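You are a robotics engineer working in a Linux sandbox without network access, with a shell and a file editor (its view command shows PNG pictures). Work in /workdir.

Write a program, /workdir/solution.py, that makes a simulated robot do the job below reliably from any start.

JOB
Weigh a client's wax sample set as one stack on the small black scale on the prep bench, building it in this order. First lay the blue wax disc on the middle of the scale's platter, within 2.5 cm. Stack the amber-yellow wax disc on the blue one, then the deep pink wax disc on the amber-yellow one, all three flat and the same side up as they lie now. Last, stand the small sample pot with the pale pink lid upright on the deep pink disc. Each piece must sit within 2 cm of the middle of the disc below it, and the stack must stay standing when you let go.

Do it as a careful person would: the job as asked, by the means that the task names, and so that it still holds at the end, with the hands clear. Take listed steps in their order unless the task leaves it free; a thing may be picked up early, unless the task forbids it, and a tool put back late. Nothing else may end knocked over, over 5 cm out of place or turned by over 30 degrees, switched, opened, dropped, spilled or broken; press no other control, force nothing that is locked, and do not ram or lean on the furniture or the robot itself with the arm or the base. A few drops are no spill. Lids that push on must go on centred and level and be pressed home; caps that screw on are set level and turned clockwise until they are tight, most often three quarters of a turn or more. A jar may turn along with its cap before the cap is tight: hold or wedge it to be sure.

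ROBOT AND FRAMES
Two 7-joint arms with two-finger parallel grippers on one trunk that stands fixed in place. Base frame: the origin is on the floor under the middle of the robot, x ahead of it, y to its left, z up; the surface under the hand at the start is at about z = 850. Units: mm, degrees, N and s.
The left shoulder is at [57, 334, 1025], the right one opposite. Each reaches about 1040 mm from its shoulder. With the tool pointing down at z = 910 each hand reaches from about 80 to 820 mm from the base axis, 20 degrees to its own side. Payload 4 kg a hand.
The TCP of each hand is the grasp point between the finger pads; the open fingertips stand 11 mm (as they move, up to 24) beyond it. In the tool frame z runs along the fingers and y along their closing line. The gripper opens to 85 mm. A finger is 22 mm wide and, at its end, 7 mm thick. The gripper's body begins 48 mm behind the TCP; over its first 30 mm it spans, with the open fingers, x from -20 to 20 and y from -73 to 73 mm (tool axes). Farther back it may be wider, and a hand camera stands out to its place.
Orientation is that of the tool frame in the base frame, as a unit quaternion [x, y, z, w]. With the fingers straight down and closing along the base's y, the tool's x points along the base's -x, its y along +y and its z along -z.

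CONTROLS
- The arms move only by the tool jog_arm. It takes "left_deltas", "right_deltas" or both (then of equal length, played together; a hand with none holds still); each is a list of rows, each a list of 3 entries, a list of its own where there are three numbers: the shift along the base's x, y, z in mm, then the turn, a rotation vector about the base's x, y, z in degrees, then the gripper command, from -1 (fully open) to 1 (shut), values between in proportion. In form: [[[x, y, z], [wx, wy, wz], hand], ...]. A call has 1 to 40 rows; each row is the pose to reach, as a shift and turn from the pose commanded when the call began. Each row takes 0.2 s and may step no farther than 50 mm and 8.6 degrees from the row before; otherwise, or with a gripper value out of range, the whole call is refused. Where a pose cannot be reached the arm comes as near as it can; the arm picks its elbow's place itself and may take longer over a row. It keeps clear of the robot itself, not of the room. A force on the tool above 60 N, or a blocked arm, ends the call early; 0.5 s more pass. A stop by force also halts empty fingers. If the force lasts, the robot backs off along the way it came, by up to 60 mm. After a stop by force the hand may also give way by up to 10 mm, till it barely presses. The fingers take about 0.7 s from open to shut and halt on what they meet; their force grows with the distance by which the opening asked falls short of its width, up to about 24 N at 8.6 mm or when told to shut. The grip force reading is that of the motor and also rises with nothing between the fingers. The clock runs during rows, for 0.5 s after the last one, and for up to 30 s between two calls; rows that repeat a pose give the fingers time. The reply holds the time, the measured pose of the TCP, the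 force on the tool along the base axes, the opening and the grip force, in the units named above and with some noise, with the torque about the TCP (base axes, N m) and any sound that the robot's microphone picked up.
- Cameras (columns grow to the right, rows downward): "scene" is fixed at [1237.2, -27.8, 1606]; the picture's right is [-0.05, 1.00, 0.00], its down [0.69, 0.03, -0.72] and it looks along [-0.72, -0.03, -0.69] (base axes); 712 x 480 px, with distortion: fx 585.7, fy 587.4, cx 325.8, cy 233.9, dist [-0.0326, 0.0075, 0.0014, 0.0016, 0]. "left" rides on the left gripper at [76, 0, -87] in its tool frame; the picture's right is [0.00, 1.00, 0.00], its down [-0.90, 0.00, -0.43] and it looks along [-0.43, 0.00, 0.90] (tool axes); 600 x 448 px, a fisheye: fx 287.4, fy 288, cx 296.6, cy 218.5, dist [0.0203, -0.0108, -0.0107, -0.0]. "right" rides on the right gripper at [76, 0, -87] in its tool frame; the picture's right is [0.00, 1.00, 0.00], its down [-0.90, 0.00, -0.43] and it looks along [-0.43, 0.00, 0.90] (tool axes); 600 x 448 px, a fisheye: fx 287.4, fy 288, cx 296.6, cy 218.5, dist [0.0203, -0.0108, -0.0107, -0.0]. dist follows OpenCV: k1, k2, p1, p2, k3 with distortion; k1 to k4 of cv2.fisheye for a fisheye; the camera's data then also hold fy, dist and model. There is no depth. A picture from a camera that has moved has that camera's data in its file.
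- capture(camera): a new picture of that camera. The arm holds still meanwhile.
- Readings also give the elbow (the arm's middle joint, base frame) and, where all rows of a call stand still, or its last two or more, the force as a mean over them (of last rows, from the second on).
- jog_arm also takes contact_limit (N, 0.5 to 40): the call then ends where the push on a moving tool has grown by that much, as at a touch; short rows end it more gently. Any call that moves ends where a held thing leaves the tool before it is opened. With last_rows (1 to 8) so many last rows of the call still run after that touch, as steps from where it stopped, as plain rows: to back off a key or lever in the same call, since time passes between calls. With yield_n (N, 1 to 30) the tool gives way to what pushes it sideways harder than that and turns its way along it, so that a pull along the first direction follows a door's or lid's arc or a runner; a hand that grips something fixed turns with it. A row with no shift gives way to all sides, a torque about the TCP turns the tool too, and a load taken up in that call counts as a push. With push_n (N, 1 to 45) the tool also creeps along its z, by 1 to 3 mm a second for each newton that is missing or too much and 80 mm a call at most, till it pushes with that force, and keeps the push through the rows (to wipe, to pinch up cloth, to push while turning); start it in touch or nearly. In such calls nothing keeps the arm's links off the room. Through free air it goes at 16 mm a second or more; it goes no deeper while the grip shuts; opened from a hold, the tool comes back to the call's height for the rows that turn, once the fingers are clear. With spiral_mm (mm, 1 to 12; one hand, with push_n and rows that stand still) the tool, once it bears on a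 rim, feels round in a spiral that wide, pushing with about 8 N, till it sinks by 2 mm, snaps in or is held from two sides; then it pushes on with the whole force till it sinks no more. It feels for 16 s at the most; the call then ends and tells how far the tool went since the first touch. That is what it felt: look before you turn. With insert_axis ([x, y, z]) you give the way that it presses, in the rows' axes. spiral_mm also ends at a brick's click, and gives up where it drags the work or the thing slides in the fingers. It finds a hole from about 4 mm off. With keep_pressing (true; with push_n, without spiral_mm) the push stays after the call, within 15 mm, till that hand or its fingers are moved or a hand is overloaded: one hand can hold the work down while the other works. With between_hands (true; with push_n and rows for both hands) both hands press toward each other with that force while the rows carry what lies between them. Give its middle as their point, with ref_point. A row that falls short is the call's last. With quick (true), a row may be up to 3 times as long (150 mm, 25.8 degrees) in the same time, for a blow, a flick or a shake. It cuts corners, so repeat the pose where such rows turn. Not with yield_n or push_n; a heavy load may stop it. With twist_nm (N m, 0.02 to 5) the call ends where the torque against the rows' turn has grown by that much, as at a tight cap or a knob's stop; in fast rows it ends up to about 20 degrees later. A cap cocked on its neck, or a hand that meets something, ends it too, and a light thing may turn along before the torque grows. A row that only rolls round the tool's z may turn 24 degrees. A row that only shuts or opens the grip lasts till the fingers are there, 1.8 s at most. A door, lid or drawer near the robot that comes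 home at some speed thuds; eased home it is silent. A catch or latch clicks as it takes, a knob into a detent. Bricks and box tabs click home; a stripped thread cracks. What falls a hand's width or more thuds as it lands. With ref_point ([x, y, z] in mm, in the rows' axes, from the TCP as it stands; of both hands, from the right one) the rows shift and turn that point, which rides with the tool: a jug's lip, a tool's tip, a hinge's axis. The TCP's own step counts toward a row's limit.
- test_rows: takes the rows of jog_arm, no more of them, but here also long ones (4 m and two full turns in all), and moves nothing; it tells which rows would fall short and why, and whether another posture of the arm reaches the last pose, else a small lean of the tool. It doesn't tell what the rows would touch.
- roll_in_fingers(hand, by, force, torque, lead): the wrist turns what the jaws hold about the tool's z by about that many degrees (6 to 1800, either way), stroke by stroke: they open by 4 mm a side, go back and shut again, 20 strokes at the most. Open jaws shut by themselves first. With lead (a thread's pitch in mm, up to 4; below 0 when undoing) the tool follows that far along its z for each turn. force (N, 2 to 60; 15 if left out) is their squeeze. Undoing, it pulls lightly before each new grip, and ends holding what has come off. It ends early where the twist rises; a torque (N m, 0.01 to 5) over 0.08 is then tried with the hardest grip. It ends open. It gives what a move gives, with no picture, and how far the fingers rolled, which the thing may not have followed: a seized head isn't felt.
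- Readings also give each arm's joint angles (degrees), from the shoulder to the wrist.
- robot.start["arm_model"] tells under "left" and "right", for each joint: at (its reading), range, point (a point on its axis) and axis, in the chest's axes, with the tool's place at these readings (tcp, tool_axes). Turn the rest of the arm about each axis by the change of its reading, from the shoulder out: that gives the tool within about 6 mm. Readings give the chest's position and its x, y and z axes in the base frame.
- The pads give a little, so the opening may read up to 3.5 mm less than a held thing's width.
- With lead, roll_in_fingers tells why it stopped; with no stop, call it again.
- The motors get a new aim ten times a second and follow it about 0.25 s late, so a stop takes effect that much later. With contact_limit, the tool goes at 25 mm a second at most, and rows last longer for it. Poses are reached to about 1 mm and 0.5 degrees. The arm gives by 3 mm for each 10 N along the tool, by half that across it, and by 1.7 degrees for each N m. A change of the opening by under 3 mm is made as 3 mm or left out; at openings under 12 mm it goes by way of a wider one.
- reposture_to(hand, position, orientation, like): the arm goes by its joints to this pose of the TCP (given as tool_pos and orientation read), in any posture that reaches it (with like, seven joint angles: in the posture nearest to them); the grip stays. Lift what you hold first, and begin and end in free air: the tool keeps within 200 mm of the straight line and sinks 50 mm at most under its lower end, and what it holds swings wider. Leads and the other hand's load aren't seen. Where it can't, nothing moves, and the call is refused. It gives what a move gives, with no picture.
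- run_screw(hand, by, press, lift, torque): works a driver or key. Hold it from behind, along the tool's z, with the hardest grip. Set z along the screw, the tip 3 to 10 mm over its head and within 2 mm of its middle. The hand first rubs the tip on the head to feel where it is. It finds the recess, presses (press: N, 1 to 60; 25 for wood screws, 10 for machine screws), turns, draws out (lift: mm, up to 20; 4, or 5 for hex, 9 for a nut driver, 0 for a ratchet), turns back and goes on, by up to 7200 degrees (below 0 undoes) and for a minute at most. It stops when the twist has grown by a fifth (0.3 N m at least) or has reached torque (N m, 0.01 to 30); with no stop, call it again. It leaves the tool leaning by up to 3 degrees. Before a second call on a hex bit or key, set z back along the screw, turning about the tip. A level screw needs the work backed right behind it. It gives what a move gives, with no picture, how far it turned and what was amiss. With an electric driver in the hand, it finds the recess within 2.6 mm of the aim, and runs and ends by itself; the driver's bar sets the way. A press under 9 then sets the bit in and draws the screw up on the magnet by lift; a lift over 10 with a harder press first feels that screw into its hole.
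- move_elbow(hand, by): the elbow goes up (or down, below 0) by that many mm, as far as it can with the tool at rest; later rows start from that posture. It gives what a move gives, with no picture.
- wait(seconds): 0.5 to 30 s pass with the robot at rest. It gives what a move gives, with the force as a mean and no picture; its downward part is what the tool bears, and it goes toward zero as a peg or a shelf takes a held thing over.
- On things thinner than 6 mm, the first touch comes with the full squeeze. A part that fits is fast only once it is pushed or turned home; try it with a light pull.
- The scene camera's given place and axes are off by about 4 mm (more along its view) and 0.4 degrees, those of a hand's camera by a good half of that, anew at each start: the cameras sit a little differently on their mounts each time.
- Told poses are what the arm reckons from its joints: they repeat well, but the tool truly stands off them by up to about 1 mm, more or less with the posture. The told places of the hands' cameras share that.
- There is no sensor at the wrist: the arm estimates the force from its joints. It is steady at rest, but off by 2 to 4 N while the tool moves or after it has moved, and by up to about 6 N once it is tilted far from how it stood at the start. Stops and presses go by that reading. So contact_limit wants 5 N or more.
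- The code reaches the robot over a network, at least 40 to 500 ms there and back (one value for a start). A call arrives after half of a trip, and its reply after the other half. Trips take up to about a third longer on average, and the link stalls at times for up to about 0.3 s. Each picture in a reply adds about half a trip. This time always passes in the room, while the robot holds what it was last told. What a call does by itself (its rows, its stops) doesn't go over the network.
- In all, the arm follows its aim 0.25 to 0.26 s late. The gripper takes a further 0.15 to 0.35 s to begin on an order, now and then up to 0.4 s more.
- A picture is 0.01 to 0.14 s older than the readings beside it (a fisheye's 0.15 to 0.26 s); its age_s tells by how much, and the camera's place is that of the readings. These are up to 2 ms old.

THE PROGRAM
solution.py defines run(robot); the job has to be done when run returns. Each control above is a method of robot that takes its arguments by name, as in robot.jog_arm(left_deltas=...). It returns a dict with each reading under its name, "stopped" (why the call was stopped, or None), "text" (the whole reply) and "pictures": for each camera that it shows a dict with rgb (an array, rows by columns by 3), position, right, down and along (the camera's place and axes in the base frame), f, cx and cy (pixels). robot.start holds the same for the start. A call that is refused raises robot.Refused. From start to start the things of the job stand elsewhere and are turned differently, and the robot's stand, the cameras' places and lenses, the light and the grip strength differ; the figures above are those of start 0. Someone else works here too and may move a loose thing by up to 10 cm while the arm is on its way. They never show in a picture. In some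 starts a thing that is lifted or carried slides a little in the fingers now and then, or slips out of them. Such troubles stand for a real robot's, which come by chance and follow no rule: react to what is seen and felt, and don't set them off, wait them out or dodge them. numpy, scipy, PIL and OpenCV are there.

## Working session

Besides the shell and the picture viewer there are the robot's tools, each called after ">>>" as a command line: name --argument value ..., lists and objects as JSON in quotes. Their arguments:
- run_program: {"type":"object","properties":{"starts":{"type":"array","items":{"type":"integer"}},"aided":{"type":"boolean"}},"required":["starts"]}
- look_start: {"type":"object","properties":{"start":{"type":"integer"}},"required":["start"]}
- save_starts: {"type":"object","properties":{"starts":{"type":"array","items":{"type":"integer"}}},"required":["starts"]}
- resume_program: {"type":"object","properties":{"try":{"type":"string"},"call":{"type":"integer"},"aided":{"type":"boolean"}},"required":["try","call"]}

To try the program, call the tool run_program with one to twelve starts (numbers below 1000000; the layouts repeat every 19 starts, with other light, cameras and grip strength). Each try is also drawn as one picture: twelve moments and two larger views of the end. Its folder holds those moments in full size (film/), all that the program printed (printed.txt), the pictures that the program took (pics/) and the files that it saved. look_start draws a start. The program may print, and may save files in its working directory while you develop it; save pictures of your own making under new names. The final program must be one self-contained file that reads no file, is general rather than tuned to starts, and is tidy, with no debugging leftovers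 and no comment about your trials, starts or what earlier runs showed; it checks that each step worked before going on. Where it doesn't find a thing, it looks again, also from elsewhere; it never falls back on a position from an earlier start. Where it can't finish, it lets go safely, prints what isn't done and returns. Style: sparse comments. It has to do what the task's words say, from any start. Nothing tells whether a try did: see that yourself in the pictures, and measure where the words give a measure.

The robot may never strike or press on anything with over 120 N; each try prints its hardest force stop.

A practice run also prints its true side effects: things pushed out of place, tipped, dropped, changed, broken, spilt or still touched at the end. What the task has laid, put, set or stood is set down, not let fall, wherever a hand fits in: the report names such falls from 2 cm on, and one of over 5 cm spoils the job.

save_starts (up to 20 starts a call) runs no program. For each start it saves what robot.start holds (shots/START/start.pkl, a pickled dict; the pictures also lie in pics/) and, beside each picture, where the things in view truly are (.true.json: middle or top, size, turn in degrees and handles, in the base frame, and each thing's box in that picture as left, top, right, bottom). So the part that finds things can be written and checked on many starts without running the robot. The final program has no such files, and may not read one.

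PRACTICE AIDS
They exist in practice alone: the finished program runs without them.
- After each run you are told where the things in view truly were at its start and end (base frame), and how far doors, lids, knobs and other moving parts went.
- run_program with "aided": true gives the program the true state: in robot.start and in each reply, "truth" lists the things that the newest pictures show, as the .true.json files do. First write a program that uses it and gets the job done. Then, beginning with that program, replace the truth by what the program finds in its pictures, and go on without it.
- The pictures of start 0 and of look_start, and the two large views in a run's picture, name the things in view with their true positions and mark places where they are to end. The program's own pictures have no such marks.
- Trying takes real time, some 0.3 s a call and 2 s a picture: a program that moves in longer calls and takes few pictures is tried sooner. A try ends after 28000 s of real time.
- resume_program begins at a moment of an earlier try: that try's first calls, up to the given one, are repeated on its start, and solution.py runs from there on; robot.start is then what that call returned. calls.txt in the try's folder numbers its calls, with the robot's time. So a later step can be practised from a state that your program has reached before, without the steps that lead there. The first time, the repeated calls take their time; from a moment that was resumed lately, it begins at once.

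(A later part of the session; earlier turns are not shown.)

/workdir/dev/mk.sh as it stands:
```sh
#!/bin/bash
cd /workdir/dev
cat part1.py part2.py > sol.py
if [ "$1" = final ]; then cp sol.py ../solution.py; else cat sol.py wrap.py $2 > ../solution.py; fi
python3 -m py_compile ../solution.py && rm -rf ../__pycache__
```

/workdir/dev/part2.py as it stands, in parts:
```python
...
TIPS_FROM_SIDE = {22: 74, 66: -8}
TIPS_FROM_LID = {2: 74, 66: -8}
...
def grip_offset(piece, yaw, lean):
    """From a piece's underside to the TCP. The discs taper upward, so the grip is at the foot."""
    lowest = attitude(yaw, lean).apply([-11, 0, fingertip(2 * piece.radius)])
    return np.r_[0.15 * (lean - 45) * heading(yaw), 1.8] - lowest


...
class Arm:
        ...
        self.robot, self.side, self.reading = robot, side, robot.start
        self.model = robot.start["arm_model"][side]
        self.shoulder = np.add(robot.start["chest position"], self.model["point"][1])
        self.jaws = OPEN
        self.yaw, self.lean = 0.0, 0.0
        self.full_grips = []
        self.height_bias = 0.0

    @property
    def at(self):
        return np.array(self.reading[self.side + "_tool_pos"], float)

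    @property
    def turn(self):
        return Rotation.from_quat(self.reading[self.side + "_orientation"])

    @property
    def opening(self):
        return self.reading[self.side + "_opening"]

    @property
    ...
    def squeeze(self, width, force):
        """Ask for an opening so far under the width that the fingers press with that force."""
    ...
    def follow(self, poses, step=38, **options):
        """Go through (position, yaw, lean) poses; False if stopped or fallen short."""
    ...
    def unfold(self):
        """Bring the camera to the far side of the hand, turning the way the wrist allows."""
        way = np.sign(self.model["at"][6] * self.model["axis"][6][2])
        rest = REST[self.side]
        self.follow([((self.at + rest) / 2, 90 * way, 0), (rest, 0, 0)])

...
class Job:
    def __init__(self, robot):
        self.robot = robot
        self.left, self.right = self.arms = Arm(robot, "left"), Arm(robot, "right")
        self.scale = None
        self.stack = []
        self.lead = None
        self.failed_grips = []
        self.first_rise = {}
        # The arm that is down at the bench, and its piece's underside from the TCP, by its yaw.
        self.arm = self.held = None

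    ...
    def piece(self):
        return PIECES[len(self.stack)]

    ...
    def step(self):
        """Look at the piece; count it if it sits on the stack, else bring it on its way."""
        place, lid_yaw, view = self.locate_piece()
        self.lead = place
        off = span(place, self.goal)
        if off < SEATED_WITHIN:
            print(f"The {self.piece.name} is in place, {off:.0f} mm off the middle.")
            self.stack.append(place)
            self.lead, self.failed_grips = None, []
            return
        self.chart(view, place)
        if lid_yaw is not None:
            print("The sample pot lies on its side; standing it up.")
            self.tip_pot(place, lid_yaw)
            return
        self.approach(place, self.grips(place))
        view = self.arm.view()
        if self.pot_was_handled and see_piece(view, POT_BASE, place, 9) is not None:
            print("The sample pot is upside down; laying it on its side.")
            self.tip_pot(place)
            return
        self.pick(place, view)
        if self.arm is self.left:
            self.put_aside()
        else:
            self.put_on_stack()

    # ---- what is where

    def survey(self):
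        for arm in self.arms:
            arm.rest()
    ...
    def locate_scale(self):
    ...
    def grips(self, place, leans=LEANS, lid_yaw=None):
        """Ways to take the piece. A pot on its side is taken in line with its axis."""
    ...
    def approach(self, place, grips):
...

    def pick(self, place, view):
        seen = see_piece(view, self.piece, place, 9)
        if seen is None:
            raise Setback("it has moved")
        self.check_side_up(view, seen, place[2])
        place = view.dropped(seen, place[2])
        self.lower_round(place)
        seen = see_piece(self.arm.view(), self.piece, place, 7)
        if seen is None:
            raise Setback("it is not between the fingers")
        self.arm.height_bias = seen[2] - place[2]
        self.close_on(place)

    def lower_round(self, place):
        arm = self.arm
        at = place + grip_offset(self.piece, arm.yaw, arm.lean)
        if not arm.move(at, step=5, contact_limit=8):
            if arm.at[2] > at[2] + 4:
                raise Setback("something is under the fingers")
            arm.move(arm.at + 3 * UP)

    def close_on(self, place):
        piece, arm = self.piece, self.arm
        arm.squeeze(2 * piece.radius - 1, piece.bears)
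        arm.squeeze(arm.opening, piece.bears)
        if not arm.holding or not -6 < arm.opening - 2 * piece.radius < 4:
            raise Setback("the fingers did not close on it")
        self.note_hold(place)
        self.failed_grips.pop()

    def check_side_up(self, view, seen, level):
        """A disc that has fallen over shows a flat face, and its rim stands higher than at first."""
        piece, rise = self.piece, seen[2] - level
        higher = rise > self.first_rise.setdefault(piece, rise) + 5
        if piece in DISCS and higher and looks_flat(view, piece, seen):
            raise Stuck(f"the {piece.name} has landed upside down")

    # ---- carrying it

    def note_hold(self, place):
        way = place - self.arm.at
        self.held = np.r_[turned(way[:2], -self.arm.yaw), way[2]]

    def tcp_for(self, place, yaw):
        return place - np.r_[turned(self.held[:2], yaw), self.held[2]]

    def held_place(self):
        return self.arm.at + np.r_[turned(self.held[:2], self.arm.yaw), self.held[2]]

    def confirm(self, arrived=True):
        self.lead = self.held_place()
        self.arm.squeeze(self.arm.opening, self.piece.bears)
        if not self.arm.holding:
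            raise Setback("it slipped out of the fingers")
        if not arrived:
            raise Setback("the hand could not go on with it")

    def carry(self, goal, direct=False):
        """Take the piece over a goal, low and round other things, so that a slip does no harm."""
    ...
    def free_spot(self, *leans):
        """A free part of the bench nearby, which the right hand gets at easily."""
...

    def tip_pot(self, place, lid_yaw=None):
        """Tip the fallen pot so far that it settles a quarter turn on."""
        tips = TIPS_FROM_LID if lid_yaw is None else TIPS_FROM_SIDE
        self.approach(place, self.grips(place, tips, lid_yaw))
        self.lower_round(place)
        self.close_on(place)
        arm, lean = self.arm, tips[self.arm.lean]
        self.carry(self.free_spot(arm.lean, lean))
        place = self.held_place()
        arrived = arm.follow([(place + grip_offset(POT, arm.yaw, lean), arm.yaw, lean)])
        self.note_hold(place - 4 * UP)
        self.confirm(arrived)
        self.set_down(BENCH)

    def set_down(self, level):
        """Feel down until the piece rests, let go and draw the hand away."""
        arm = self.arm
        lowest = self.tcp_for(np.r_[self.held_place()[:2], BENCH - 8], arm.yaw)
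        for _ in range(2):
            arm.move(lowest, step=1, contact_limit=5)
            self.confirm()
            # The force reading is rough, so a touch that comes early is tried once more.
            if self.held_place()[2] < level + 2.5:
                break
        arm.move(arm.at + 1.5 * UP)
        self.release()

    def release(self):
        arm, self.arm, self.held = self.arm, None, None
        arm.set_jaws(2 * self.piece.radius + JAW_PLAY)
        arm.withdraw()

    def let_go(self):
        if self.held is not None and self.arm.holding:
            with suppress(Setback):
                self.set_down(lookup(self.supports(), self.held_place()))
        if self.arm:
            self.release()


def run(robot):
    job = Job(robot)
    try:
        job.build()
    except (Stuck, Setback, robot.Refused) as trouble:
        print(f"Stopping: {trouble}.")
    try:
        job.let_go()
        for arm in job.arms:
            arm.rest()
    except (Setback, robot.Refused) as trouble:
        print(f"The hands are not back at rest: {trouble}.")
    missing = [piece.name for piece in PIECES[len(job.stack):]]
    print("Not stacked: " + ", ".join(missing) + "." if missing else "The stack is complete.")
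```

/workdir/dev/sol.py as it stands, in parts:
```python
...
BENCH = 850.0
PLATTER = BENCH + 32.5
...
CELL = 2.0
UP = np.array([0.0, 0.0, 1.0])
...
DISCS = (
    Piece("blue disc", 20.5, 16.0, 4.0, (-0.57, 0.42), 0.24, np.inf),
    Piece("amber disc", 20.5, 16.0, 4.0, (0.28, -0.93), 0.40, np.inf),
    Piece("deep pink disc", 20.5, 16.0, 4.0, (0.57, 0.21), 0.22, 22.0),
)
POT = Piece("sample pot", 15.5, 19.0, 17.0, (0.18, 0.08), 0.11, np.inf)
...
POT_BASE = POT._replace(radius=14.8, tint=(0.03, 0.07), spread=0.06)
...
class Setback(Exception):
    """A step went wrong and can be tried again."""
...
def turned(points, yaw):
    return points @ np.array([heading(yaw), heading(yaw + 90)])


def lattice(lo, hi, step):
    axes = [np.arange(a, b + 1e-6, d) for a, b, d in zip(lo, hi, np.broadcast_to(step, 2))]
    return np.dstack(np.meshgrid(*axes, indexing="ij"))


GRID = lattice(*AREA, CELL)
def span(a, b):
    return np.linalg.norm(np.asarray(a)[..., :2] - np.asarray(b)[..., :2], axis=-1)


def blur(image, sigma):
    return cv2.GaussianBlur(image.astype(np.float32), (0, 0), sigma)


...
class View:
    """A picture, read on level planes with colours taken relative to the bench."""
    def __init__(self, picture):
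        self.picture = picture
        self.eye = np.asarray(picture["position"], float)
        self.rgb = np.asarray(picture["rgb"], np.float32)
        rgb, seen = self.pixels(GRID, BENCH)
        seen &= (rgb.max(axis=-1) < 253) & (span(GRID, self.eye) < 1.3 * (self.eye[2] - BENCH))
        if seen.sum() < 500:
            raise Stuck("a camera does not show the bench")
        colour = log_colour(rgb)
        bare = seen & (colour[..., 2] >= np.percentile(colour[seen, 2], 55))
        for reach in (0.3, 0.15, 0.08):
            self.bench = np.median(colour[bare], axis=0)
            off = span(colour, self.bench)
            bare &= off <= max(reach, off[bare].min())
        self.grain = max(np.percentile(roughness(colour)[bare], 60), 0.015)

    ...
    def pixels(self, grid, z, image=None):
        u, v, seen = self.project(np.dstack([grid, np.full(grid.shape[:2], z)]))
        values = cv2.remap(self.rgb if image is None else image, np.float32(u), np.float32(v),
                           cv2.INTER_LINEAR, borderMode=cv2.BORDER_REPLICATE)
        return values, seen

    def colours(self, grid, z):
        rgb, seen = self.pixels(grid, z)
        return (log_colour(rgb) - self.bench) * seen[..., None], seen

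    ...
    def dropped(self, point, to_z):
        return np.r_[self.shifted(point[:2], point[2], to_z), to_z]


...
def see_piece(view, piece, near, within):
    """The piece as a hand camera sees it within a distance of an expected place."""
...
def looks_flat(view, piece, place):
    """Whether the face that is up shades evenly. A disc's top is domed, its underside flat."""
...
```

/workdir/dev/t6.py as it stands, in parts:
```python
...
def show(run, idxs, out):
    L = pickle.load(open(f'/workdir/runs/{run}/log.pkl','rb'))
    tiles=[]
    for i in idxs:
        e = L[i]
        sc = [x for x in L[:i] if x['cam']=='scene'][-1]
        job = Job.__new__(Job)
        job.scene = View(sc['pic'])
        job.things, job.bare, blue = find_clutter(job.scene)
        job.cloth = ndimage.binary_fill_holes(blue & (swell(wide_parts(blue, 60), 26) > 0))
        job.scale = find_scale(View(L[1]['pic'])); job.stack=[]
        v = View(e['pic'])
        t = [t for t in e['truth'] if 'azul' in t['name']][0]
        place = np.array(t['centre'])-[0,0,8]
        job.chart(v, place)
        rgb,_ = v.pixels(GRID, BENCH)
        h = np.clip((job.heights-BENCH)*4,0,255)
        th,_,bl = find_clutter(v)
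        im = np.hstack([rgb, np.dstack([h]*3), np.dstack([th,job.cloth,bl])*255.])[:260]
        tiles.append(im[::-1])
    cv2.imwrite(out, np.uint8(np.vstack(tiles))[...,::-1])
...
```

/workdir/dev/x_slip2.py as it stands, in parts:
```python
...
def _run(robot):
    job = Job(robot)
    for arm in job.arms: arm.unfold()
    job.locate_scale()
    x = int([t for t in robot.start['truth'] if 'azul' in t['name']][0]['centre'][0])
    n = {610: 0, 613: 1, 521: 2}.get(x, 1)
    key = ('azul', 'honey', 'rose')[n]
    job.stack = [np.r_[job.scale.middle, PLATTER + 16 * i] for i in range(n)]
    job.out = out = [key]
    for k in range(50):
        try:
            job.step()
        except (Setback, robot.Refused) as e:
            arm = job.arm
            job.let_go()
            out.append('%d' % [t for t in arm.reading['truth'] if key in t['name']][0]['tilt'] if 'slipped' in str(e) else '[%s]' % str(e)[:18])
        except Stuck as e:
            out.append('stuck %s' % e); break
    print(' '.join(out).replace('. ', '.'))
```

View /workdir/dev/v.png

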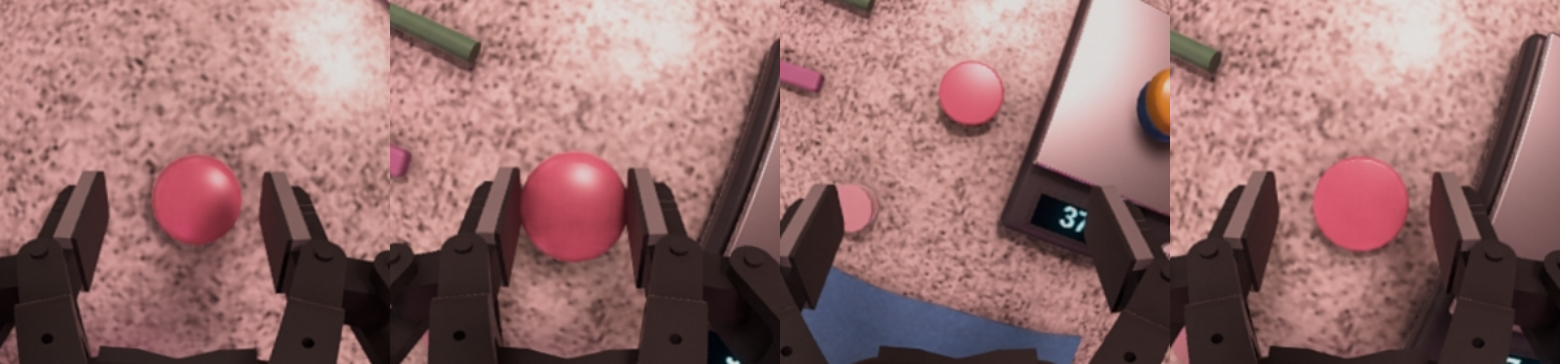

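```bash
cd /workdir/dev && cp part2.py part2_v25.py && python3 - <<'E'
s=open('part2.py').read()
def rep(a,b):
    global s
    assert s.count(a)==1,(s.count(a),a)
    s=s.replace(a,b)
rep("""        self.first_rise = {}
""","""        self.first_rise = {}
        self.pot_was_handled = False
""")
rep("""    @property
    def pot_was_handled(self):
        return self.piece is POT and POT in self.first_rise

""","")
rep("""        self.approach(place, self.grips(place))
        view = self.arm.view()
        if self.pot_was_handled and see_piece(view, POT_BASE, place, 9) is not None:
            print("The sample pot is upside down; laying it on its side.")
            self.tip_pot(place)
            return
        self.pick(place, view)
        if self.arm is self.left:
""","""        self.approach(place, self.grips(place))
        view = self.arm.view()
        if self.pot_was_handled and see_piece(view, POT_BASE, place, 9) is not None:
            print("The sample pot is upside down; laying it on its side.")
            self.tip_pot(place)
            return
        seen = see_piece(view, self.piece, place, 9)
        if seen is None:
            raise Setback("it has moved")
        if self.piece in DISCS and self.is_upside_down(view, seen, place[2]):
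            print(f"The {self.piece.name} is upside down; turning it over.")
            self.turn_disc_over(np.r_[seen[:2], place[2]])
            return
        self.pick(view.dropped(seen, place[2]))
        if self.arm is self.left:
""")
rep("""    def pick(self, place, view):
        seen = see_piece(view, self.piece, place, 9)
        if seen is None:
            raise Setback("it has moved")
        self.check_side_up(view, seen, place[2])
        place = view.dropped(seen, place[2])
        self.lower_round(place)
""","""    def pick(self, place):
        self.lower_round(place)
""")
rep("""        piece, arm = self.piece, self.arm
        arm.squeeze(2 * piece.radius - 1, piece.bears)
""","""        piece, arm = self.piece, self.arm
        self.pot_was_handled |= piece is POT
        arm.squeeze(2 * piece.radius - 1, piece.bears)
""")
a=s.index("    def check_side_up"); b=s.index("    # ---- carrying it")
s=s[:a]+s[b:]
a=s.index("    def tip_pot"); b=s.index("    def set_down")
s=s[:a]+s[b:]
rep("""        if self.arm:
            self.release()
""","""        if self.arm:
            self.release()

    # ---- righting a piece that has fallen over

    def is_upside_down(self, view, seen, level):
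        \"\"\"An overturned disc shows a flat face, and its rim stands higher than it did at first.\"\"\"
        rise = seen[2] - level
        higher = rise > self.first_rise.setdefault(self.piece, rise) + 5
        return higher and looks_flat(view, self.piece, seen)

    def take_fallen(self, place, leans, lid_yaw=None):
        self.approach(place, self.grips(place, leans, lid_yaw))
        self.lower_round(place)
        self.close_on(place)
        return self.arm

    def tip_pot(self, place, lid_yaw=None):
        \"\"\"Tip the pot so far that it settles a quarter turn on.\"\"\"
        tips = TIPS_FROM_LID if lid_yaw is None else TIPS_FROM_SIDE
        arm = self.take_fallen(place, tips, lid_yaw)
        lean = tips[arm.lean]
        self.carry(self.free_spot(arm.lean, lean))
        place = self.held_place()
        arrived = arm.follow([(place + grip_offset(POT, arm.yaw, lean), arm.yaw, lean)])
        self.note_hold(place - 4 * UP)
        self.confirm(arrived)
        self.set_down(BENCH)

    def turn_disc_over(self, place):
        \"\"\"Turn the disc well past its edge, so that it settles on its flat face.\"\"\"
        arm = self.take_fallen(place, [74])
        self.carry(self.free_spot(arm.lean, 30))
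        arrived = arm.follow([(arm.at, arm.yaw, 30), (arm.at, arm.yaw + 135, -48)])
        self.note_hold(arm.at - 30 * UP)
        self.confirm(arrived)
        self.set_down(BENCH)
""")
open('part2.py','w').write(s)
E
cat > x_flip.py <<'E'

_up = Job.is_upside_down
def _truth(job):
    r = max((a.reading for a in job.arms), key=lambda r: r['time_s'])
    return [t for t in r['truth'] if job.key in t['name']][0]
def _new_up(job, *a):
    got, tilt = _up(job, *a), _truth(job)['tilt']
    job.out.append('%d%s' % (tilt, '' if got == (tilt > 90) else '(MISREAD)'))
    if tilt > 90 and not job.moved:
        job.moved = True
        return False
    job.moved = False
    return True
Job.is_upside_down = _new_up
def _shuttle(job):
    job.n += 1
    if job.n % 3 == 0:
        goal, level = job.scale.middle + turned(np.array([-30., 38.]), job.scale.yaw), PLATTER
    elif job.n % 3 == 1:
        goal, level = job.scale.middle + turned(np.array([-40., 112.]), job.scale.yaw), BENCH
    else:
        room = ndimage.distance_transform_edt(job.bare & (job.heights <= BENCH)) * CELL
        d = span(GRID, job.right.shoulder)
        spots = GRID[(room > 46) & (d < 790) & (d > 450) & (GRID[..., 0] < 720)]
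        goal, level = spots[np.random.RandomState(job.n).randint(len(spots))], BENCH
    job.carry(goal); job.set_down(level); job.out.append('to%d' % (job.n % 3))
Job.put_on_stack = _shuttle
def _run(robot):
    import builtins
    job = Job(robot)
    for arm in job.arms: arm.unfold()
    job.locate_scale()
    x = int([t for t in robot.start['truth'] if 'azul' in t['name']][0]['centre'][0])
    n = x % 2
    job.key, job.moved, job.n = ('azul', 'honey', 'rose')[n], False, 0
    job.stack = [np.r_[job.scale.middle + (40, -40), PLATTER + 16 * i] for i in range(n)]
    job.out = out = [job.key]
    say = builtins.print
    globals()['print'] = lambda *a, **k: say(*a, **k) if 'file' in k else None
    for k in range(13):
        try:
            job.step()
        except (Setback, robot.Refused) as e:
            job.let_go()
            out.append('[%s]' % str(e)[:28])
        except Stuck as e:
            out.append('stuck %s' % e); break
    say(' '.join(out))
E
./mk.sh dev x_flip.py
```

```text
(no output)
```

>>> run_program --starts '[201,208,209]' --aided true

```text
start 201: the program ran to its end; ended at 347 s after 151 calls; force stops 0; side effects: none; picture: runs/026_start201/film.png
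truly, at the start (base frame, mm): azulene wax tablet middle [547.0, 235.0, 858.0], turned 27.0 degrees; bench scale pan top [810.0, -220.0, 883.0], turned -90.0 degrees; honey wax tablet middle [674.0, -23.0, 858.0], turned 92.0 degrees; rose wax tablet middle [514.0, 139.0, 858.0], turned -124.0 degrees; sample pot of cream middle [641.0, 208.0, 859.0], turned 152.0 degrees; bench cloth middle [537.0, -148.0, 853.0], its own corners [[647.0, -241.0, 853.0], [632.0, -44.0, 854.0], [434.0, -58.0, 853.0], [449.0, -255.0, 853.0]], 100% lying open; open tub of contact gel middle [760.0, 290.0, 875.0], turned -90.0 degrees; bench scale tare button middle [724.0, -266.0, 875.0], slid to -0.0 (shut 0.0, open 3.0); gel spatula middle [740.0, 80.0, 855.0], turned 94.0 degrees; prep bench end stack top drawer middle [617.0, -89.0, 698.0], slid to 0.0 (shut 0.0, open 343.0); bench scale middle [793.0, -220.0, 861.0], turned -90.0 degrees; prep bench second-row stack top drawer middle [617.0, 372.0, 698.0], slid to -0.0 (shut 0.0, open 343.0); bench scale platter middle [812.0, -220.0, 881.0], slid to 0.4 (shut 0.0, open 6.0); clay brush middle [815.0, 70.0, 856.0], turned 87.0 degrees
truly, at the end (base frame, mm): azulene wax tablet middle [547.0, 235.0, 858.0], turned 27.0 degrees; bench scale pan top [810.0, -220.0, 883.0], turned -90.0 degrees; honey wax tablet middle [674.0, -23.0, 858.0], turned 92.0 degrees; rose wax tablet middle [514.0, 139.0, 858.0], turned -124.0 degrees; sample pot of cream middle [641.0, 208.0, 859.0], turned 152.0 degrees; gel spatula middle [740.0, 80.0, 855.0], turned 94.0 degrees; clay brush middle [815.0, 70.0, 856.0], turned 87.0 degrees; bench cloth middle [537.0, -148.0, 853.0], its own corners [[647.0, -241.0, 853.0], [632.0, -45.0, 854.0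], [434.0, -58.0, 853.0], [449.0, -255.0, 853.0]], 100% lying open; cordless firming wand power switch middle [910.0, 58.0, 882.0], turned to -7.0 degrees (shut -7.0, open 7.0); cordless firming wand middle [910.0, 71.0, 866.0], turned -90.0 degrees; open tub of contact gel middle [760.0, 290.0, 875.0], turned -90.0 degrees; prep bench end stack top drawer middle [617.0, -89.0, 698.0], slid to 0.0 (shut 0.0, open 343.0); bench scale middle [793.0, -220.0, 861.0], turned -90.0 degrees; bench scale platter middle [812.0, -220.0, 881.0], slid to 0.4 (shut 0.0, open 6.0); bench scale tare button middle [724.0, -266.0, 875.0], slid to -0.0 (shut 0.0, open 3.0); vial of black lash tint middle [950.0, -90.0, 883.0], turned -110.0 degrees
truly, parts that move: bench scale tare button slides from 0 (shut) to 3 (open) mm: -0 at the start, -0 to -0 on the way, -0 at the end; prep bench end stack top drawer slides from 0 (shut) to 343 (open) mm: 0 at the start, 0 to 0 on the way, 0 at the end; prep bench second-row stack top drawer slides from 0 (shut) to 343 (open) mm: -0 at the start, -0 to -0 on the way, -0 at the end; bench scale platter slides from 0 (shut) to 6 (open) mm: 0.4 at the start, 0.4 to 0.4 on the way, 0.4 at the end; cordless firming wand power switch turns from -7 (shut) to 7 (open) degrees: -7 at the start, -7 to -7 on the way, -7 at the end; label printer print button slides from 0 (shut) to 3 (open) mm: -0 at the start, -0 to -0 on the way, -0 at the end
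honey 0 [something is under the finge] 0 [something is under the finge] 0 [something is under the finge] 0 [something is under the finge] 0 [something is under the finge] 0 [something is under the finge] 0 [something is under the finge] 0 [something is under the finge] 0 [something is under the finge] 0 [something is under the finge] 0 [something is under the finge] 0 [something is under the finge] 0 [something is under the finge]

start 208: the program ran to its end; ended at 345 s after 152 calls; force stops 0; side effects: none; picture: runs/026_start208/film.png
truly, at the start (base frame, mm): azulene wax tablet middle [518.0, 204.0, 858.0], turned 170.0 degrees; bench scale pan top [860.0, -220.0, 883.0], turned -90.0 degrees; honey wax tablet middle [703.0, 10.0, 858.0], turned -70.0 degrees; rose wax tablet middle [513.0, 458.0, 858.0], turned -31.0 degrees; sample pot of cream middle [688.0, 233.0, 859.0], turned 53.0 degrees; bench cloth middle [587.0, -148.0, 853.0], its own corners [[697.0, -241.0, 853.0], [682.0, -44.0, 854.0], [484.0, -58.0, 853.0], [499.0, -255.0, 853.0]], 100% lying open; bench scale tare button middle [774.0, -266.0, 875.0], slid to -0.0 (shut 0.0, open 3.0); prep bench end stack top drawer middle [667.0, -89.0, 698.0], slid to 0.0 (shut 0.0, open 343.0); gel spatula middle [790.0, 80.0, 855.0], turned 94.0 degrees
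truly, at the end (base frame, mm): azulene wax tablet middle [795.0, -107.0, 858.0], turned -134.0 degrees; bench scale pan top [860.0, -220.0, 883.0], turned -90.0 degrees; honey wax tablet middle [703.0, 12.0, 858.0], turned -70.0 degrees; rose wax tablet middle [513.0, 458.0, 858.0], turned -31.0 degrees; sample pot of cream middle [688.0, 233.0, 859.0], turned 53.0 degrees; gel spatula middle [790.0, 80.0, 855.0], turned 94.0 degrees; bench cloth middle [587.0, -148.0, 853.0], its own corners [[697.0, -241.0, 853.0], [682.0, -44.0, 854.0], [484.0, -58.0, 853.0], [499.0, -255.0, 853.0]], 100% lying open; clay brush middle [865.0, 70.0, 856.0], turned 87.0 degrees; bench scale middle [843.0, -220.0, 861.0], turned -90.0 degrees; bench scale platter middle [862.0, -220.0, 881.0], slid to 0.4 (shut 0.0, open 6.0); bench scale tare button middle [774.0, -266.0, 875.0], slid to -0.0 (shut 0.0, open 3.0); cordless firming wand power switch middle [960.0, 58.0, 882.0], turned to -7.0 degrees (shut -7.0, open 7.0); cordless firming wand middle [960.0, 71.0, 866.0], turned -90.0 degrees; vial of black lash tint middle [1000.0, -90.0, 883.0], turned -110.0 degrees; prep bench end stack top drawer middle [667.0, -89.0, 698.0], slid to 0.0 (shut 0.0, open 343.0); open tub of contact gel middle [810.0, 290.0, 875.0], turned -90.0 degrees
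truly, parts that move: bench scale tare button slides from 0 (shut) to 3 (open) mm: -0 at the start, -0 to -0 on the way, -0 at the end; prep bench end stack top drawer slides from 0 (shut) to 343 (open) mm: 0 at the start, 0 to 0 on the way, 0 at the end; bench scale platter slides from 0 (shut) to 6 (open) mm: 0.4 at the start, 0.4 to 1.5 on the way, 0.4 at the end; cordless firming wand power switch turns from -7 (shut) to 7 (open) degrees: -7 at the start, -7 to -7 on the way, -7 at the end; prep bench second-row stack top drawer slides from 0 (shut) to 343 (open) mm: -0 at the start, -0 to -0 on the way, -0 at the end; prep bench second-row stack second drawer slides from 0 (shut) to 343 (open) mm: 0 at the start, 0 to 0 on the way, 0 at the end; prep bench end stack second drawer slides from 0 (shut) to 343 (open) mm: 0 at the start, 0 to 0 on the way, 0 at the end; label printer print button slides from 0 (shut) to 3 (open) mm: -0 at the start, -0 to -0 on the way, -0 at the end
azul [it has moved] 0 180 to1 180(MISREAD) [something is under the finge] 180(MISREAD) to2 180(MISREAD) [something is under the finge] 180(MISREAD) to0 180 0 [something is under the finge] 0 [something is under the finge] 0 [something is under the finge] 0 [something is under the finge] 0 [something is under the finge]

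start 209: the program ran to its end; ended at 330 s after 145 calls; force stops 0; side effects: none; picture: runs/026_start209/film.png
truly, at the start (base frame, mm): azulene wax tablet middle [522.0, 136.0, 858.0], turned -109.0 degrees; bench scale pan top [810.0, -270.0, 883.0], turned -90.0 degrees; honey wax tablet middle [529.0, 38.0, 858.0], turned -104.0 degrees; rose wax tablet middle [439.0, 129.0, 858.0], turned -6.0 degrees; sample pot of cream middle [622.0, 188.0, 859.0], turned -109.0 degrees; bench cloth middle [537.0, -198.0, 853.0], its own corners [[647.0, -291.0, 853.0], [632.0, -94.0, 854.0], [434.0, -108.0, 853.0], [449.0, -305.0, 853.0]], 100% lying open; gel spatula middle [740.0, 30.0, 855.0], turned 94.0 degrees; bench scale tare button middle [724.0, -316.0, 875.0], slid to -0.0 (shut 0.0, open 3.0); prep bench end stack top drawer middle [617.0, -139.0, 698.0], slid to 0.0 (shut 0.0, open 343.0); open tub of contact gel middle [760.0, 240.0, 875.0], turned -90.0 degrees; bench scale middle [793.0, -270.0, 861.0], turned -90.0 degrees
truly, at the end (base frame, mm): azulene wax tablet middle [483.0, 182.0, 858.0], turned -101.0 degrees; bench scale pan top [810.0, -270.0, 883.0], turned -90.0 degrees; honey wax tablet middle [529.0, 38.0, 858.0], turned -104.0 degrees; rose wax tablet middle [439.0, 129.0, 858.0], turned -6.0 degrees; sample pot of cream middle [622.0, 188.0, 859.0], turned -109.0 degrees; prep bench second-row stack top drawer middle [617.0, 322.0, 698.0], slid to -0.0 (shut 0.0, open 343.0); open tub of contact gel middle [760.0, 240.0, 875.0], turned -90.0 degrees; gel spatula middle [740.0, 30.0, 855.0], turned 94.0 degrees; bench cloth middle [537.0, -198.0, 853.0], its own corners [[647.0, -291.0, 853.0],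 [632.0, -94.0, 854.0], [434.0, -108.0, 853.0], [449.0, -305.0, 853.0]], 100% lying open; clay brush middle [815.0, 20.0, 856.0], turned 87.0 degrees
truly, parts that move: bench scale tare button slides from 0 (shut) to 3 (open) mm: -0 at the start, -0 to -0 on the way, -0 at the end; prep bench end stack top drawer slides from 0 (shut) to 343 (open) mm: 0 at the start, 0 to 0 on the way, 0 at the end; bench scale platter slides from 0 (shut) to 6 (open) mm: 0.4 at the start, 0.4 to 0.4 on the way, 0.4 at the end; cordless firming wand power switch turns from -7 (shut) to 7 (open) degrees: -7 at the start, -7 to -7 on the way, -7 at the end; prep bench second-row stack top drawer slides from 0 (shut) to 343 (open) mm: -0 at the start, -0 to -0 on the way, -0 at the end; prep bench second-row stack second drawer slides from 0 (shut) to 343 (open) mm: 0 at the start, 0 to 0 on the way, 0 at the end
azul [it has moved] 0 [something is under the finge] 0 [something is under the finge] 0 [it found no way there; nothi] 0 [something is under the finge] 0 [something is under the finge] 0 [it found no way there; nothi] 0 [something is under the finge] 0 [something is under the finge] 0 [it found no way there; nothi] 0 [something is under the finge] 0 [something is under the finge] 0 [it found no way there; nothi]
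```

```bash
cd /workdir && for s in 201 208 209; do grep -h -B1 "take_fallen>lower_round" runs/026_start$s/trace.txt | grep -v '^--' | head -8 | cut -c1-200 | sed 's/turn_disc_over>take_fallen//'; echo; done; grep -h "turn_disc_over" runs/026_start208/trace.txt | head -16 | cut -c1-170; grep -h "lower_round" runs/02[34]*/trace.txt | grep tip_pot | head -6 | cut -c1-150
```

```text
34.8 r >approach 4 [666.9, -33.2, 900.5] 55.2 0.0 [0.1, -0.2, 0.6] [-25, 67, -50, 105, 56, -27, 13]  
36.9 r >lower_round 7 [667.5, -34.5, 880.6] 55.2 0.1 [0.1, -0.9, 3.4] [-24, 69, -48, 104, 56, -28, 14] stopped in row 7 (right hand): the force on the tool changed by as much
57.7 l >approach 4 [668.5, -10.9, 900.6] 55.2 0.1 [-0.2, 2.1, 1.4] [-4, 57, -21, 102, -119, 47, 169]  
60.0 l >lower_round 7 [668.2, -10.4, 877.8] 55.2 0.1 [-0.4, 1.3, 2.9] [0, 58, -16, 101, -120, 50, 168] stopped in row 7 (left hand): the force on the tool changed by as much 
81.5 r >approach 4 [661.7, -31.2, 900.4] 55.2 0.0 [-1.0, -0.4, 1.1] [67, 70, 63, 122, 11, -70, -61]  
83.6 r >lower_round 7 [662.6, -31.1, 879.8] 55.2 0.0 [0.7, -0.2, 2.4] [66, 73, 62, 121, 9, -71, -61] stopped in row 7 (right hand): the force on the tool changed by as much a
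100.0 r >approach 4 [659.7, -22.4, 900.2] 55.2 0.0 [0.5, -0.8, 0.5] [88, 78, 72, 109, -12, -15, -68]  
102.3 r >lower_round 7 [659.6, -21.7, 877.0] 55.2 0.0 [0.5, 0.2, 0.7] [88, 81, 71, 108, -11, -15, -71] stopped in row 7 (right hand): the force on the tool changed by as much

49.7 r >approach 4 [522.8, 128.0, 900.4] 55.1 0.0 [-0.6, -2.7, 1.8] [84, 54, 27, 112, -57, -47, 2]  
51.9 r >lower_round 7 [522.0, 127.8, 868.0] 55.1 0.0 [0.5, -2.7, 2.9] [83, 59, 25, 111, -56, -50, -2]  
118.3 r >approach 4 [806.3, -103.9, 902.2] 55.1 0.1 [0.9, -3.3, 0.5] [65, 76, 65, 87, -59, -8, -14]  
120.7 r >lower_round 7 [805.5, -103.8, 877.3] 55.1 0.2 [1.3, -3.3, 1.9] [65, 79, 64, 87, -57, -8, -19] stopped in row 7 (right hand): the force on the tool changed by as much
163.4 r >approach 4 [664.1, 134.5, 900.8] 55.1 0.0 [0.3, -2.2, 1.4] [82, 69, 52, 91, -65, -20, 1]  
165.8 r >lower_round 7 [663.7, 136.3, 877.5] 55.1 0.1 [1.3, -3.1, 1.7] [82, 70, 50, 90, -64, -21, -1] stopped in row 7 (right hand): the force on the tool changed by as much 
206.3 r >approach 4 [819.3, -175.9, 931.1] 55.1 0.1 [-0.3, -3.9, 0.9] [58, 70, 60, 88, -68, -12, 2]  
208.6 r >lower_round 7 [817.4, -178.6, 901.3] 55.1 0.1 [0.5, -3.0, 2.3] [57, 71, 56, 88, -66, -15, -1]  

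52.6 l >approach 4 [478.9, 194.8, 899.9] 55.0 0.0 [-0.3, -1.0, 0.2] [-59, 65, -50, 129, -80, 30, 174]  
54.9 l >lower_round 7 [479.5, 194.6, 877.8] 55.0 0.0 [1.0, -2.1, 0.0] [-64, 77, -59, 128, -76, 16, 176] stopped in row 7 (left hand): the force on the tool changed by as much
86.3 l >approach 4 [479.7, 193.6, 900.6] 55.0 0.0 [0.6, -1.2, -0.2] [-59, 65, -50, 129, -81, 30, 175]  
88.5 l >lower_round 7 [480.4, 193.7, 877.4] 55.0 0.0 [0.9, -2.2, 0.0] [-64, 76, -58, 128, -74, 17, 173] stopped in row 7 (left hand): the force on the tool changed by as much
142.3 l >approach 4 [485.0, 196.8, 900.4] 55.0 0.0 [1.5, -0.5, 0.6] [-32, 56, -18, 99, -52, 75, 150]  
144.6 l >lower_round 7 [484.7, 196.9, 877.3] 55.0 0.0 [0.9, -0.8, -0.3] [-31, 59, -18, 99, -52, 73, 152] stopped in row 7 (left hand): the force on the tool changed by as muc
170.4 l >approach 4 [480.2, 195.3, 901.0] 55.0 0.2 [-0.1, -2.9, 0.0] [-60, 66, -51, 129, -80, 29, 174]  
172.6 l >lower_round 7 [479.5, 194.0, 878.4] 55.0 0.1 [0.5, -1.9, -0.5] [-64, 77, -59, 128, -75, 17, 174] stopped in row 7 (left hand): the force on the tool changed by as mu

48.0 r turn_disc_over>take_fallen>approach>hover>travel 8 [464.1, 113.0, 973.1] 85.1 0.1 [1.0, -2.0, 0.7] [93, 42, 29, 119, -66, -46, 12]  
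49.7 r turn_disc_over>take_fallen>approach 4 [522.8, 128.0, 900.4] 55.1 0.0 [-0.6, -2.7, 1.8] [84, 54, 27, 112, -57, -47, 2]  
51.9 r turn_disc_over>take_fallen>lower_round 7 [522.0, 127.8, 868.0] 55.1 0.0 [0.5, -2.7, 2.9] [83, 59, 25, 111, -56, -50, -2]  
53.5 r turn_disc_over>take_fallen>close_on>squeeze>set_jaws 2 [521.8, 127.8, 868.1] 40.7 37.3 [0.2, -2.6, 3.1] [83, 59, 25, 111, -56, -50, -2]  
56.0 r turn_disc_over>carry 7 [526.1, 121.7, 896.8] 40.7 37.9 [-1.9, -1.3, 0.2] [48, 50, 6, 125, 1, -69, -5]  
62.9 r turn_disc_over 29 [526.3, 121.8, 896.3] 40.7 37.7 [0.2, -1.5, 1.2] [61, 44, -3, 91, 73, 46, 62]  
68.7 r turn_disc_over>set_down 25 [525.7, 122.0, 873.8] 40.7 38.1 [0.4, -2.3, 5.3] [61, 46, -2, 92, 75, 45, 58]  
69.8 r turn_disc_over>set_down 1 [525.9, 122.0, 874.0] 40.7 38.0 [1.6, -1.4, 2.7] [61, 46, -2, 92, 75, 44, 59]  
71.4 r turn_disc_over>set_down>release>set_jaws 2 [525.7, 121.7, 874.0] 55.1 0.0 [1.2, -1.6, 2.1] [61, 46, -2, 93, 75, 44, 59]  
73.6 r turn_disc_over>set_down>release>withdraw 7 [585.5, 121.3, 979.3] 55.1 0.0 [-0.2, -1.1, 0.9] [52, 40, -7, 80, 64, 50, 83]  
115.9 r turn_disc_over>take_fallen>approach>hover>travel 11 [747.5, -90.8, 972.4] 85.1 0.2 [1.7, -3.4, 2.6] [74, 68, 69, 97, -57, -6, -12]  
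118.3 r turn_disc_over>take_fallen>approach 4 [806.3, -103.9, 902.2] 55.1 0.1 [0.9, -3.3, 0.5] [65, 76, 65, 87, -59, -8, -14]  
120.7 r turn_disc_over>take_fallen>lower_round 7 [805.5, -103.8, 877.3] 55.1 0.2 [1.3, -3.3, 1.9] [65, 79, 64, 87, -57, -8, -19] stopped in row 7 (right hand): the force 
161.0 r turn_disc_over>take_fallen>approach>hover>travel 8 [603.2, 126.7, 973.1] 85.1 0.1 [0.3, -3.4, 1.1] [93, 60, 59, 100, -71, -16, 9]  
163.4 r turn_disc_over>take_fallen>approach 4 [664.1, 134.5, 900.8] 55.1 0.0 [0.3, -2.2, 1.4] [82, 69, 52, 91, -65, -20, 1]  
165.8 r turn_disc_over>take_fallen>lower_round 7 [663.7, 136.3, 877.5] 55.1 0.1 [1.3, -3.1, 1.7] [82, 70, 50, 90, -64, -21, -1] stopped in row 7 (right hand): the force ogrep: runs/02[34]*/trace.txt: No such file or directory
```

```bash
cd /workdir && cat > dev/t20.py <<'E'
import pickle,sys,numpy as np,cv2,glob
sys.path.insert(0,'dev')
from sol import *
ims=[]
for run in sys.argv[1:]:
  for f in sorted(glob.glob(f'runs/{run}/log.pkl')):
    for i,e in enumerate(pickle.load(open(f,'rb'))):
        if e['tag']!='' : continue
        T=[t for t in e['truth'] if 'tablet' in t['name']]
        t=min(T,key=lambda t:span(t['centre'],e['tcp'])); p=DISCS[['azul','hone','rose'].index(t['name'][:4])]
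        place=np.r_[t['centre'][:2],t['centre'][2]-8]; v=View(e['pic']); seen=see_piece(v,p,place,9)
        if seen is None: print(i,'none'); continue
        spots = lattice((-1, -1), (1, 1), 0.1)
        colour, _ = v.colours(seen[:2] + p.radius * spots, seen[2] + p.rim)
        inside = span(spots, (0, 0)) < 0.8
        light, terms = blur(colour[..., 2], 0.8)[inside], np.insert(spots[inside], 0, 1, axis=1)
        sd=np.std(light - terms @ np.linalg.lstsq(terms, light, rcond=None)[0])
        print(f[5:18],i,t['name'][:4],t['tilt'],'rise %.1f sd %.3f'%(seen[2]-place[2],sd))
        ims.append(v.pixels(lattice(seen[:2]-30,seen[:2]+30,0.4),seen[2]+4)[0])
ims=ims[:16]
while len(ims)%8: ims.append(0*ims[0])
h=min(i.shape[0] for i in ims); w=min(i.shape[1] for i in ims)
cv2.imwrite('dev/v.png',np.vstack([np.hstack([j[:h,:w] for j in ims[i:i+8]]) for i in range(0,len(ims),8)])[...,::-1])
E
python3 dev/t20.py 026_start208
```

```text
4 none
026_start208/ 7 azul 0 rise -3.1 sd 0.174
026_start208/ 9 azul 180 rise 7.9 sd 0.015
12 none
14 none
17 none
19 none
22 none
24 none
26 none
28 none
30 none
32 none[ WARN:0@0.856] global loadsave.cpp:1063 imwrite_ Unsupported depth image for selected encoder is fallbacked to CV_8U.
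```

View /workdir/dev/v.png

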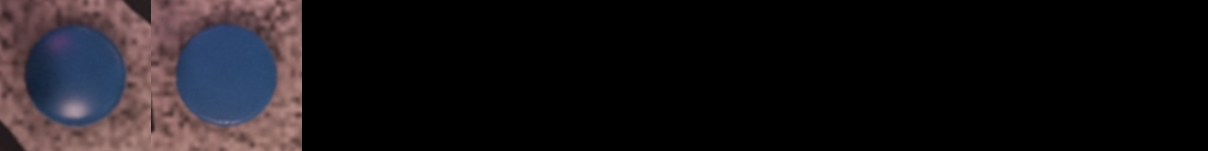

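```bash
cd /workdir && grep -h "turn_disc_over>set_down \|turn_disc_over " runs/026_start208/trace.txt | cut -c1-130; grep -h "PIC" runs/026_start208/trace.txt | sed -n '8,22p' | cut -c1-150; python3 - <<'E'
import pickle,cv2,numpy as np
L=pickle.load(open('runs/026_start208/log.pkl','rb'))
ims=[np.asarray(L[i]['pic']['rgb'])[60:400,120:480] for i in (12,14,17,19)]
cv2.imwrite('dev/v.png',np.hstack(ims)[...,::-1])
E
```

```text
62.9 r turn_disc_over 29 [526.3, 121.8, 896.3] 40.7 37.7 [0.2, -1.5, 1.2] [61, 44, -3, 91, 73, 46, 62]  
68.7 r turn_disc_over>set_down 25 [525.7, 122.0, 873.8] 40.7 38.1 [0.4, -2.3, 5.3] [61, 46, -2, 92, 75, 45, 58]  
69.8 r turn_disc_over>set_down 1 [525.9, 122.0, 874.0] 40.7 38.0 [1.6, -1.4, 2.7] [61, 46, -2, 92, 75, 44, 59]  
221.1 r turn_disc_over 29 [801.8, -105.5, 896.6] 40.7 37.9 [1.5, -1.2, 1.4] [27, 58, -10, 60, 66, 54, 83]  
226.9 r turn_disc_over>set_down 25 [801.3, -105.8, 875.8] 40.7 38.2 [1.8, -2.0, 3.4] [27, 60, -11, 61, 68, 53, 81] stopped in row 
227.9 r turn_disc_over>set_down 1 [801.2, -105.9, 876.3] 40.7 38.4 [1.5, -2.1, 2.7] [27, 60, -11, 61, 68, 53, 81]  
   PIC 7 right  azul[536.0, 131.0, 858.0]t0 hone[703.0, 10.0, 858.0]t0 rose[513.0, 458.0, 858.0]t0 samp[688.0, 233.0, 859.0]t0
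   PIC 8 right locate_piece>look azul[523.0, 122.0, 858.0]t180 hone[703.0, 10.0, 858.0]t0 rose[513.0, 458.0, 858.0]t0 samp[688.0, 233.0, 859.0]t0
   PIC 9 right  azul[523.0, 122.0, 858.0]t180 hone[703.0, 10.0, 858.0]t0 rose[513.0, 458.0, 858.0]t0 samp[688.0, 233.0, 859.0]t0
   PIC 10 right pick azul[523.0, 122.0, 858.0]t180 hone[703.0, 10.0, 858.0]t0 rose[513.0, 458.0, 858.0]t0 samp[688.0, 233.0, 859.0]t0
   PIC 11 right locate_piece>look azul[819.0, -108.0, 858.0]t180 hone[703.0, 10.0, 858.0]t0 rose[513.0, 458.0, 858.0]t0 samp[688.0, 233.0, 859.0]t0
   PIC 12 right  azul[819.0, -108.0, 858.0]t180 hone[703.0, 10.0, 858.0]t0 rose[513.0, 458.0, 858.0]t0 samp[688.0, 233.0, 859.0]t0
   PIC 13 right locate_piece>look azul[819.0, -108.0, 858.0]t180 hone[703.0, 10.0, 858.0]t0 rose[513.0, 458.0, 858.0]t0 samp[688.0, 233.0, 859.0]t0
   PIC 14 right  azul[819.0, -108.0, 858.0]t180 hone[703.0, 10.0, 858.0]t0 rose[513.0, 458.0, 858.0]t0 samp[688.0, 233.0, 859.0]t0
   PIC 15 right pick azul[819.0, -108.0, 858.0]t180 hone[703.0, 10.0, 858.0]t0 rose[513.0, 458.0, 858.0]t0 samp[688.0, 233.0, 859.0]t0
   PIC 16 right locate_piece>look azul[677.0, 136.0, 858.0]t180 hone[703.0, 10.0, 858.0]t0 rose[513.0, 458.0, 858.0]t0 samp[688.0, 233.0, 859.0]t0
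   PIC 17 right  azul[677.0, 136.0, 858.0]t180 hone[703.0, 10.0, 858.0]t0 rose[513.0, 458.0, 858.0]t0 samp[688.0, 233.0, 859.0]t0
   PIC 18 right locate_piece>look azul[677.0, 136.0, 858.0]t180 hone[703.0, 10.0, 858.0]t0 rose[513.0, 458.0, 858.0]t0 samp[688.0, 233.0, 859.0]t0
   PIC 19 right  azul[677.0, 136.0, 858.0]t180 hone[703.0, 10.0, 858.0]t0 rose[513.0, 458.0, 858.0]t0 samp[688.0, 233.0, 859.0]t0
   PIC 20 right pick azul[677.0, 136.0, 858.0]t180 hone[703.0, 10.0, 858.0]t0 rose[513.0, 458.0, 858.0]t0 samp[688.0, 233.0, 859.0]t0
   PIC 21 right locate_piece>look azul[830.0, -182.0, 891.0]t180 hone[703.0, 10.0, 858.0]t0 rose[513.0, 458.0, 858.0]t0 samp[688.0, 233.0, 859.0]t0
```

View /workdir/dev/v.png

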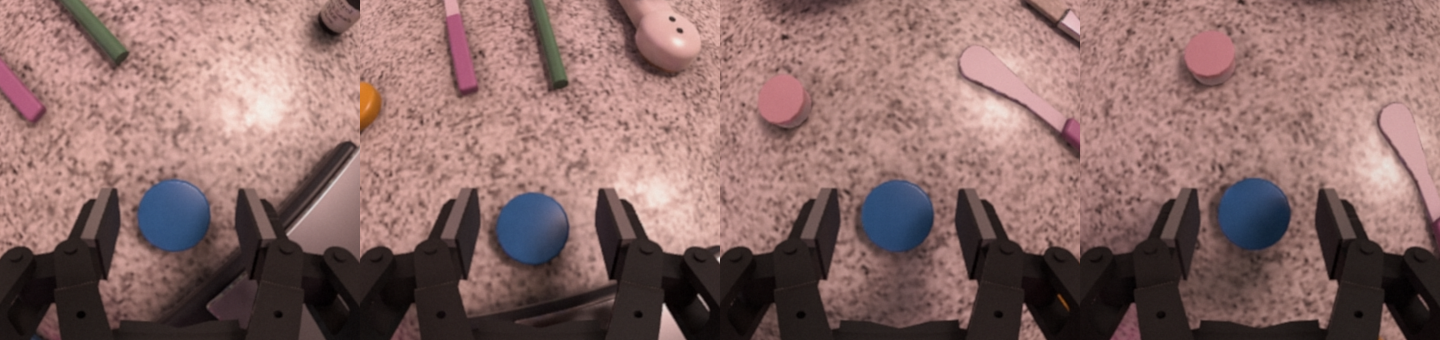

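```bash
cd /workdir && cat > dev/t20.py <<'E'
import pickle,sys,numpy as np,cv2,glob
from multiprocessing import Pool
sys.path.insert(0,'dev')
from sol import *
def do(f):
    out=[]
    try: L=pickle.load(open(f,'rb'))
    except Exception: return out
    for i,e in enumerate(L):
        if e['cam']=='scene': continue
        pre = e['tag']=='' or (e['tag'].endswith('pick') and not (i and (L[i-1]['tag']=='' or L[i-1]['tag'].endswith('pick'))))
        if not pre: continue
        pic=e['pic']; aim=np.add(pic['position'],130*np.asarray(pic['along']))
        T=[t for t in e['truth'] if 'tablet' in t['name'] or 'sample pot' in t['name']]
        if not T: continue
        t=min(T,key=lambda t:span(t['centre'],aim))
        if 'pot' in t['name'] or span(t['centre'],aim)>40: continue
        p=DISCS[['azul','hone','rose'].index(t['name'][:4])]
        place=np.r_[t['centre'][:2],t['centre'][2]-8]; v=View(pic); seen=see_piece(v,p,place,9)
        if seen is None: out.append((f[5:-8],i,t['name'][:4],e['cam'],t['tilt'],np.nan,np.nan,None)); continue
        spots = lattice((-1, -1), (1, 1), 0.1)
        colour, _ = v.colours(seen[:2] + p.radius * spots, seen[2] + p.rim)
        inside = span(spots, (0, 0)) < 0.8
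        light, terms = blur(colour[..., 2], 0.8)[inside], np.insert(spots[inside], 0, 1, axis=1)
        sd=np.std(light - terms @ np.linalg.lstsq(terms, light, rcond=None)[0])
        out.append((f[5:-8],i,t['name'][:4],e['cam'],t['tilt'],seen[2]-place[2],sd,pic['position'][2]-place[2]))
    return out
fs=[f for r in sys.argv[1:] for f in sorted(glob.glob(f'runs/{r}*/log.pkl'))]
R=sum(Pool(4).map(do,fs),[])
pickle.dump(R,open('dev/rises.pkl','wb'))
first={}
rows=[]
for r in R:
    if np.isnan(r[5]): print('none',r[:5]); continue
    k=(r[0],r[2]); new=k not in first
    first.setdefault(k,r[5]); rows.append((r[4]>90,new,r[5],r[5]-first[k],r[6],r))
A=[x for x in rows if not x[0]]
print('upright',len(A),'rise',np.percentile([x[2] for x in A],[0,1,10,50,90,99,100]).round(1),'sd',np.percentile([x[4] for x in A],[0,1,5,25,50]).round(3))
A=[x for x in A if not x[1]]
print('repeat',len(A),'change',np.percentile([x[3] for x in A],[0,1,10,50,90,99,100]).round(1))
for x in sorted(A,key=lambda x:-x[3])[:8]: print('  ',x[5][:5],'rise %.1f change %.1f sd %.3f'%x[2:5])
print('flipped',' '.join('%.1f/%.1f/%.3f'%x[2:5] for x in rows if x[0]))
E
python3 dev/t20.py 015 017 018 022 025 026
```

```text
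none ('017_start13', 23, 'azul', 'right', 0)
upright 397 rise [-7.2 -4.8 -2.7  1.3  6.5  8.7  9.7] sd [0.049 0.062 0.072 0.11  0.123]
repeat 262 change [-14.9 -12.7  -8.3   0.2   1.7   2.9   3.7]
   ('017_start7', 19, 'azul', 'right', 0) rise 9.2 change 3.7 sd 0.124
   ('026_start209', 21, 'azul', 'left', 0) rise 4.6 change 3.4 sd 0.105
   ('022_start103', 118, 'azul', 'right', 0) rise 8.7 change 3.2 sd 0.171
   ('022_start11', 17, 'hone', 'right', 0) rise 5.2 change 2.8 sd 0.142
   ('022_start103', 146, 'azul', 'right', 0) rise 8.3 change 2.8 sd 0.140
   ('026_start201', 12, 'hone', 'left', 0) rise -0.0 change 2.5 sd 0.076
   ('018_start101', 8, 'azul', 'right', 0) rise 2.6 change 2.4 sd 0.129
   ('017_start6', 12, 'azul', 'right', 0) rise 2.5 change 2.4 sd 0.128
flipped 10.7/12.0/0.027 10.4/11.7/0.064 11.9/10.7/0.027 18.7/11.1/0.018 9.1/9.7/0.019 7.9/11.0/0.015 9.1/12.1/0.055 7.1/10.2/0.080 8.6/11.6/0.066 8.1/11.1/0.077 8.0/11.1/0.029
```

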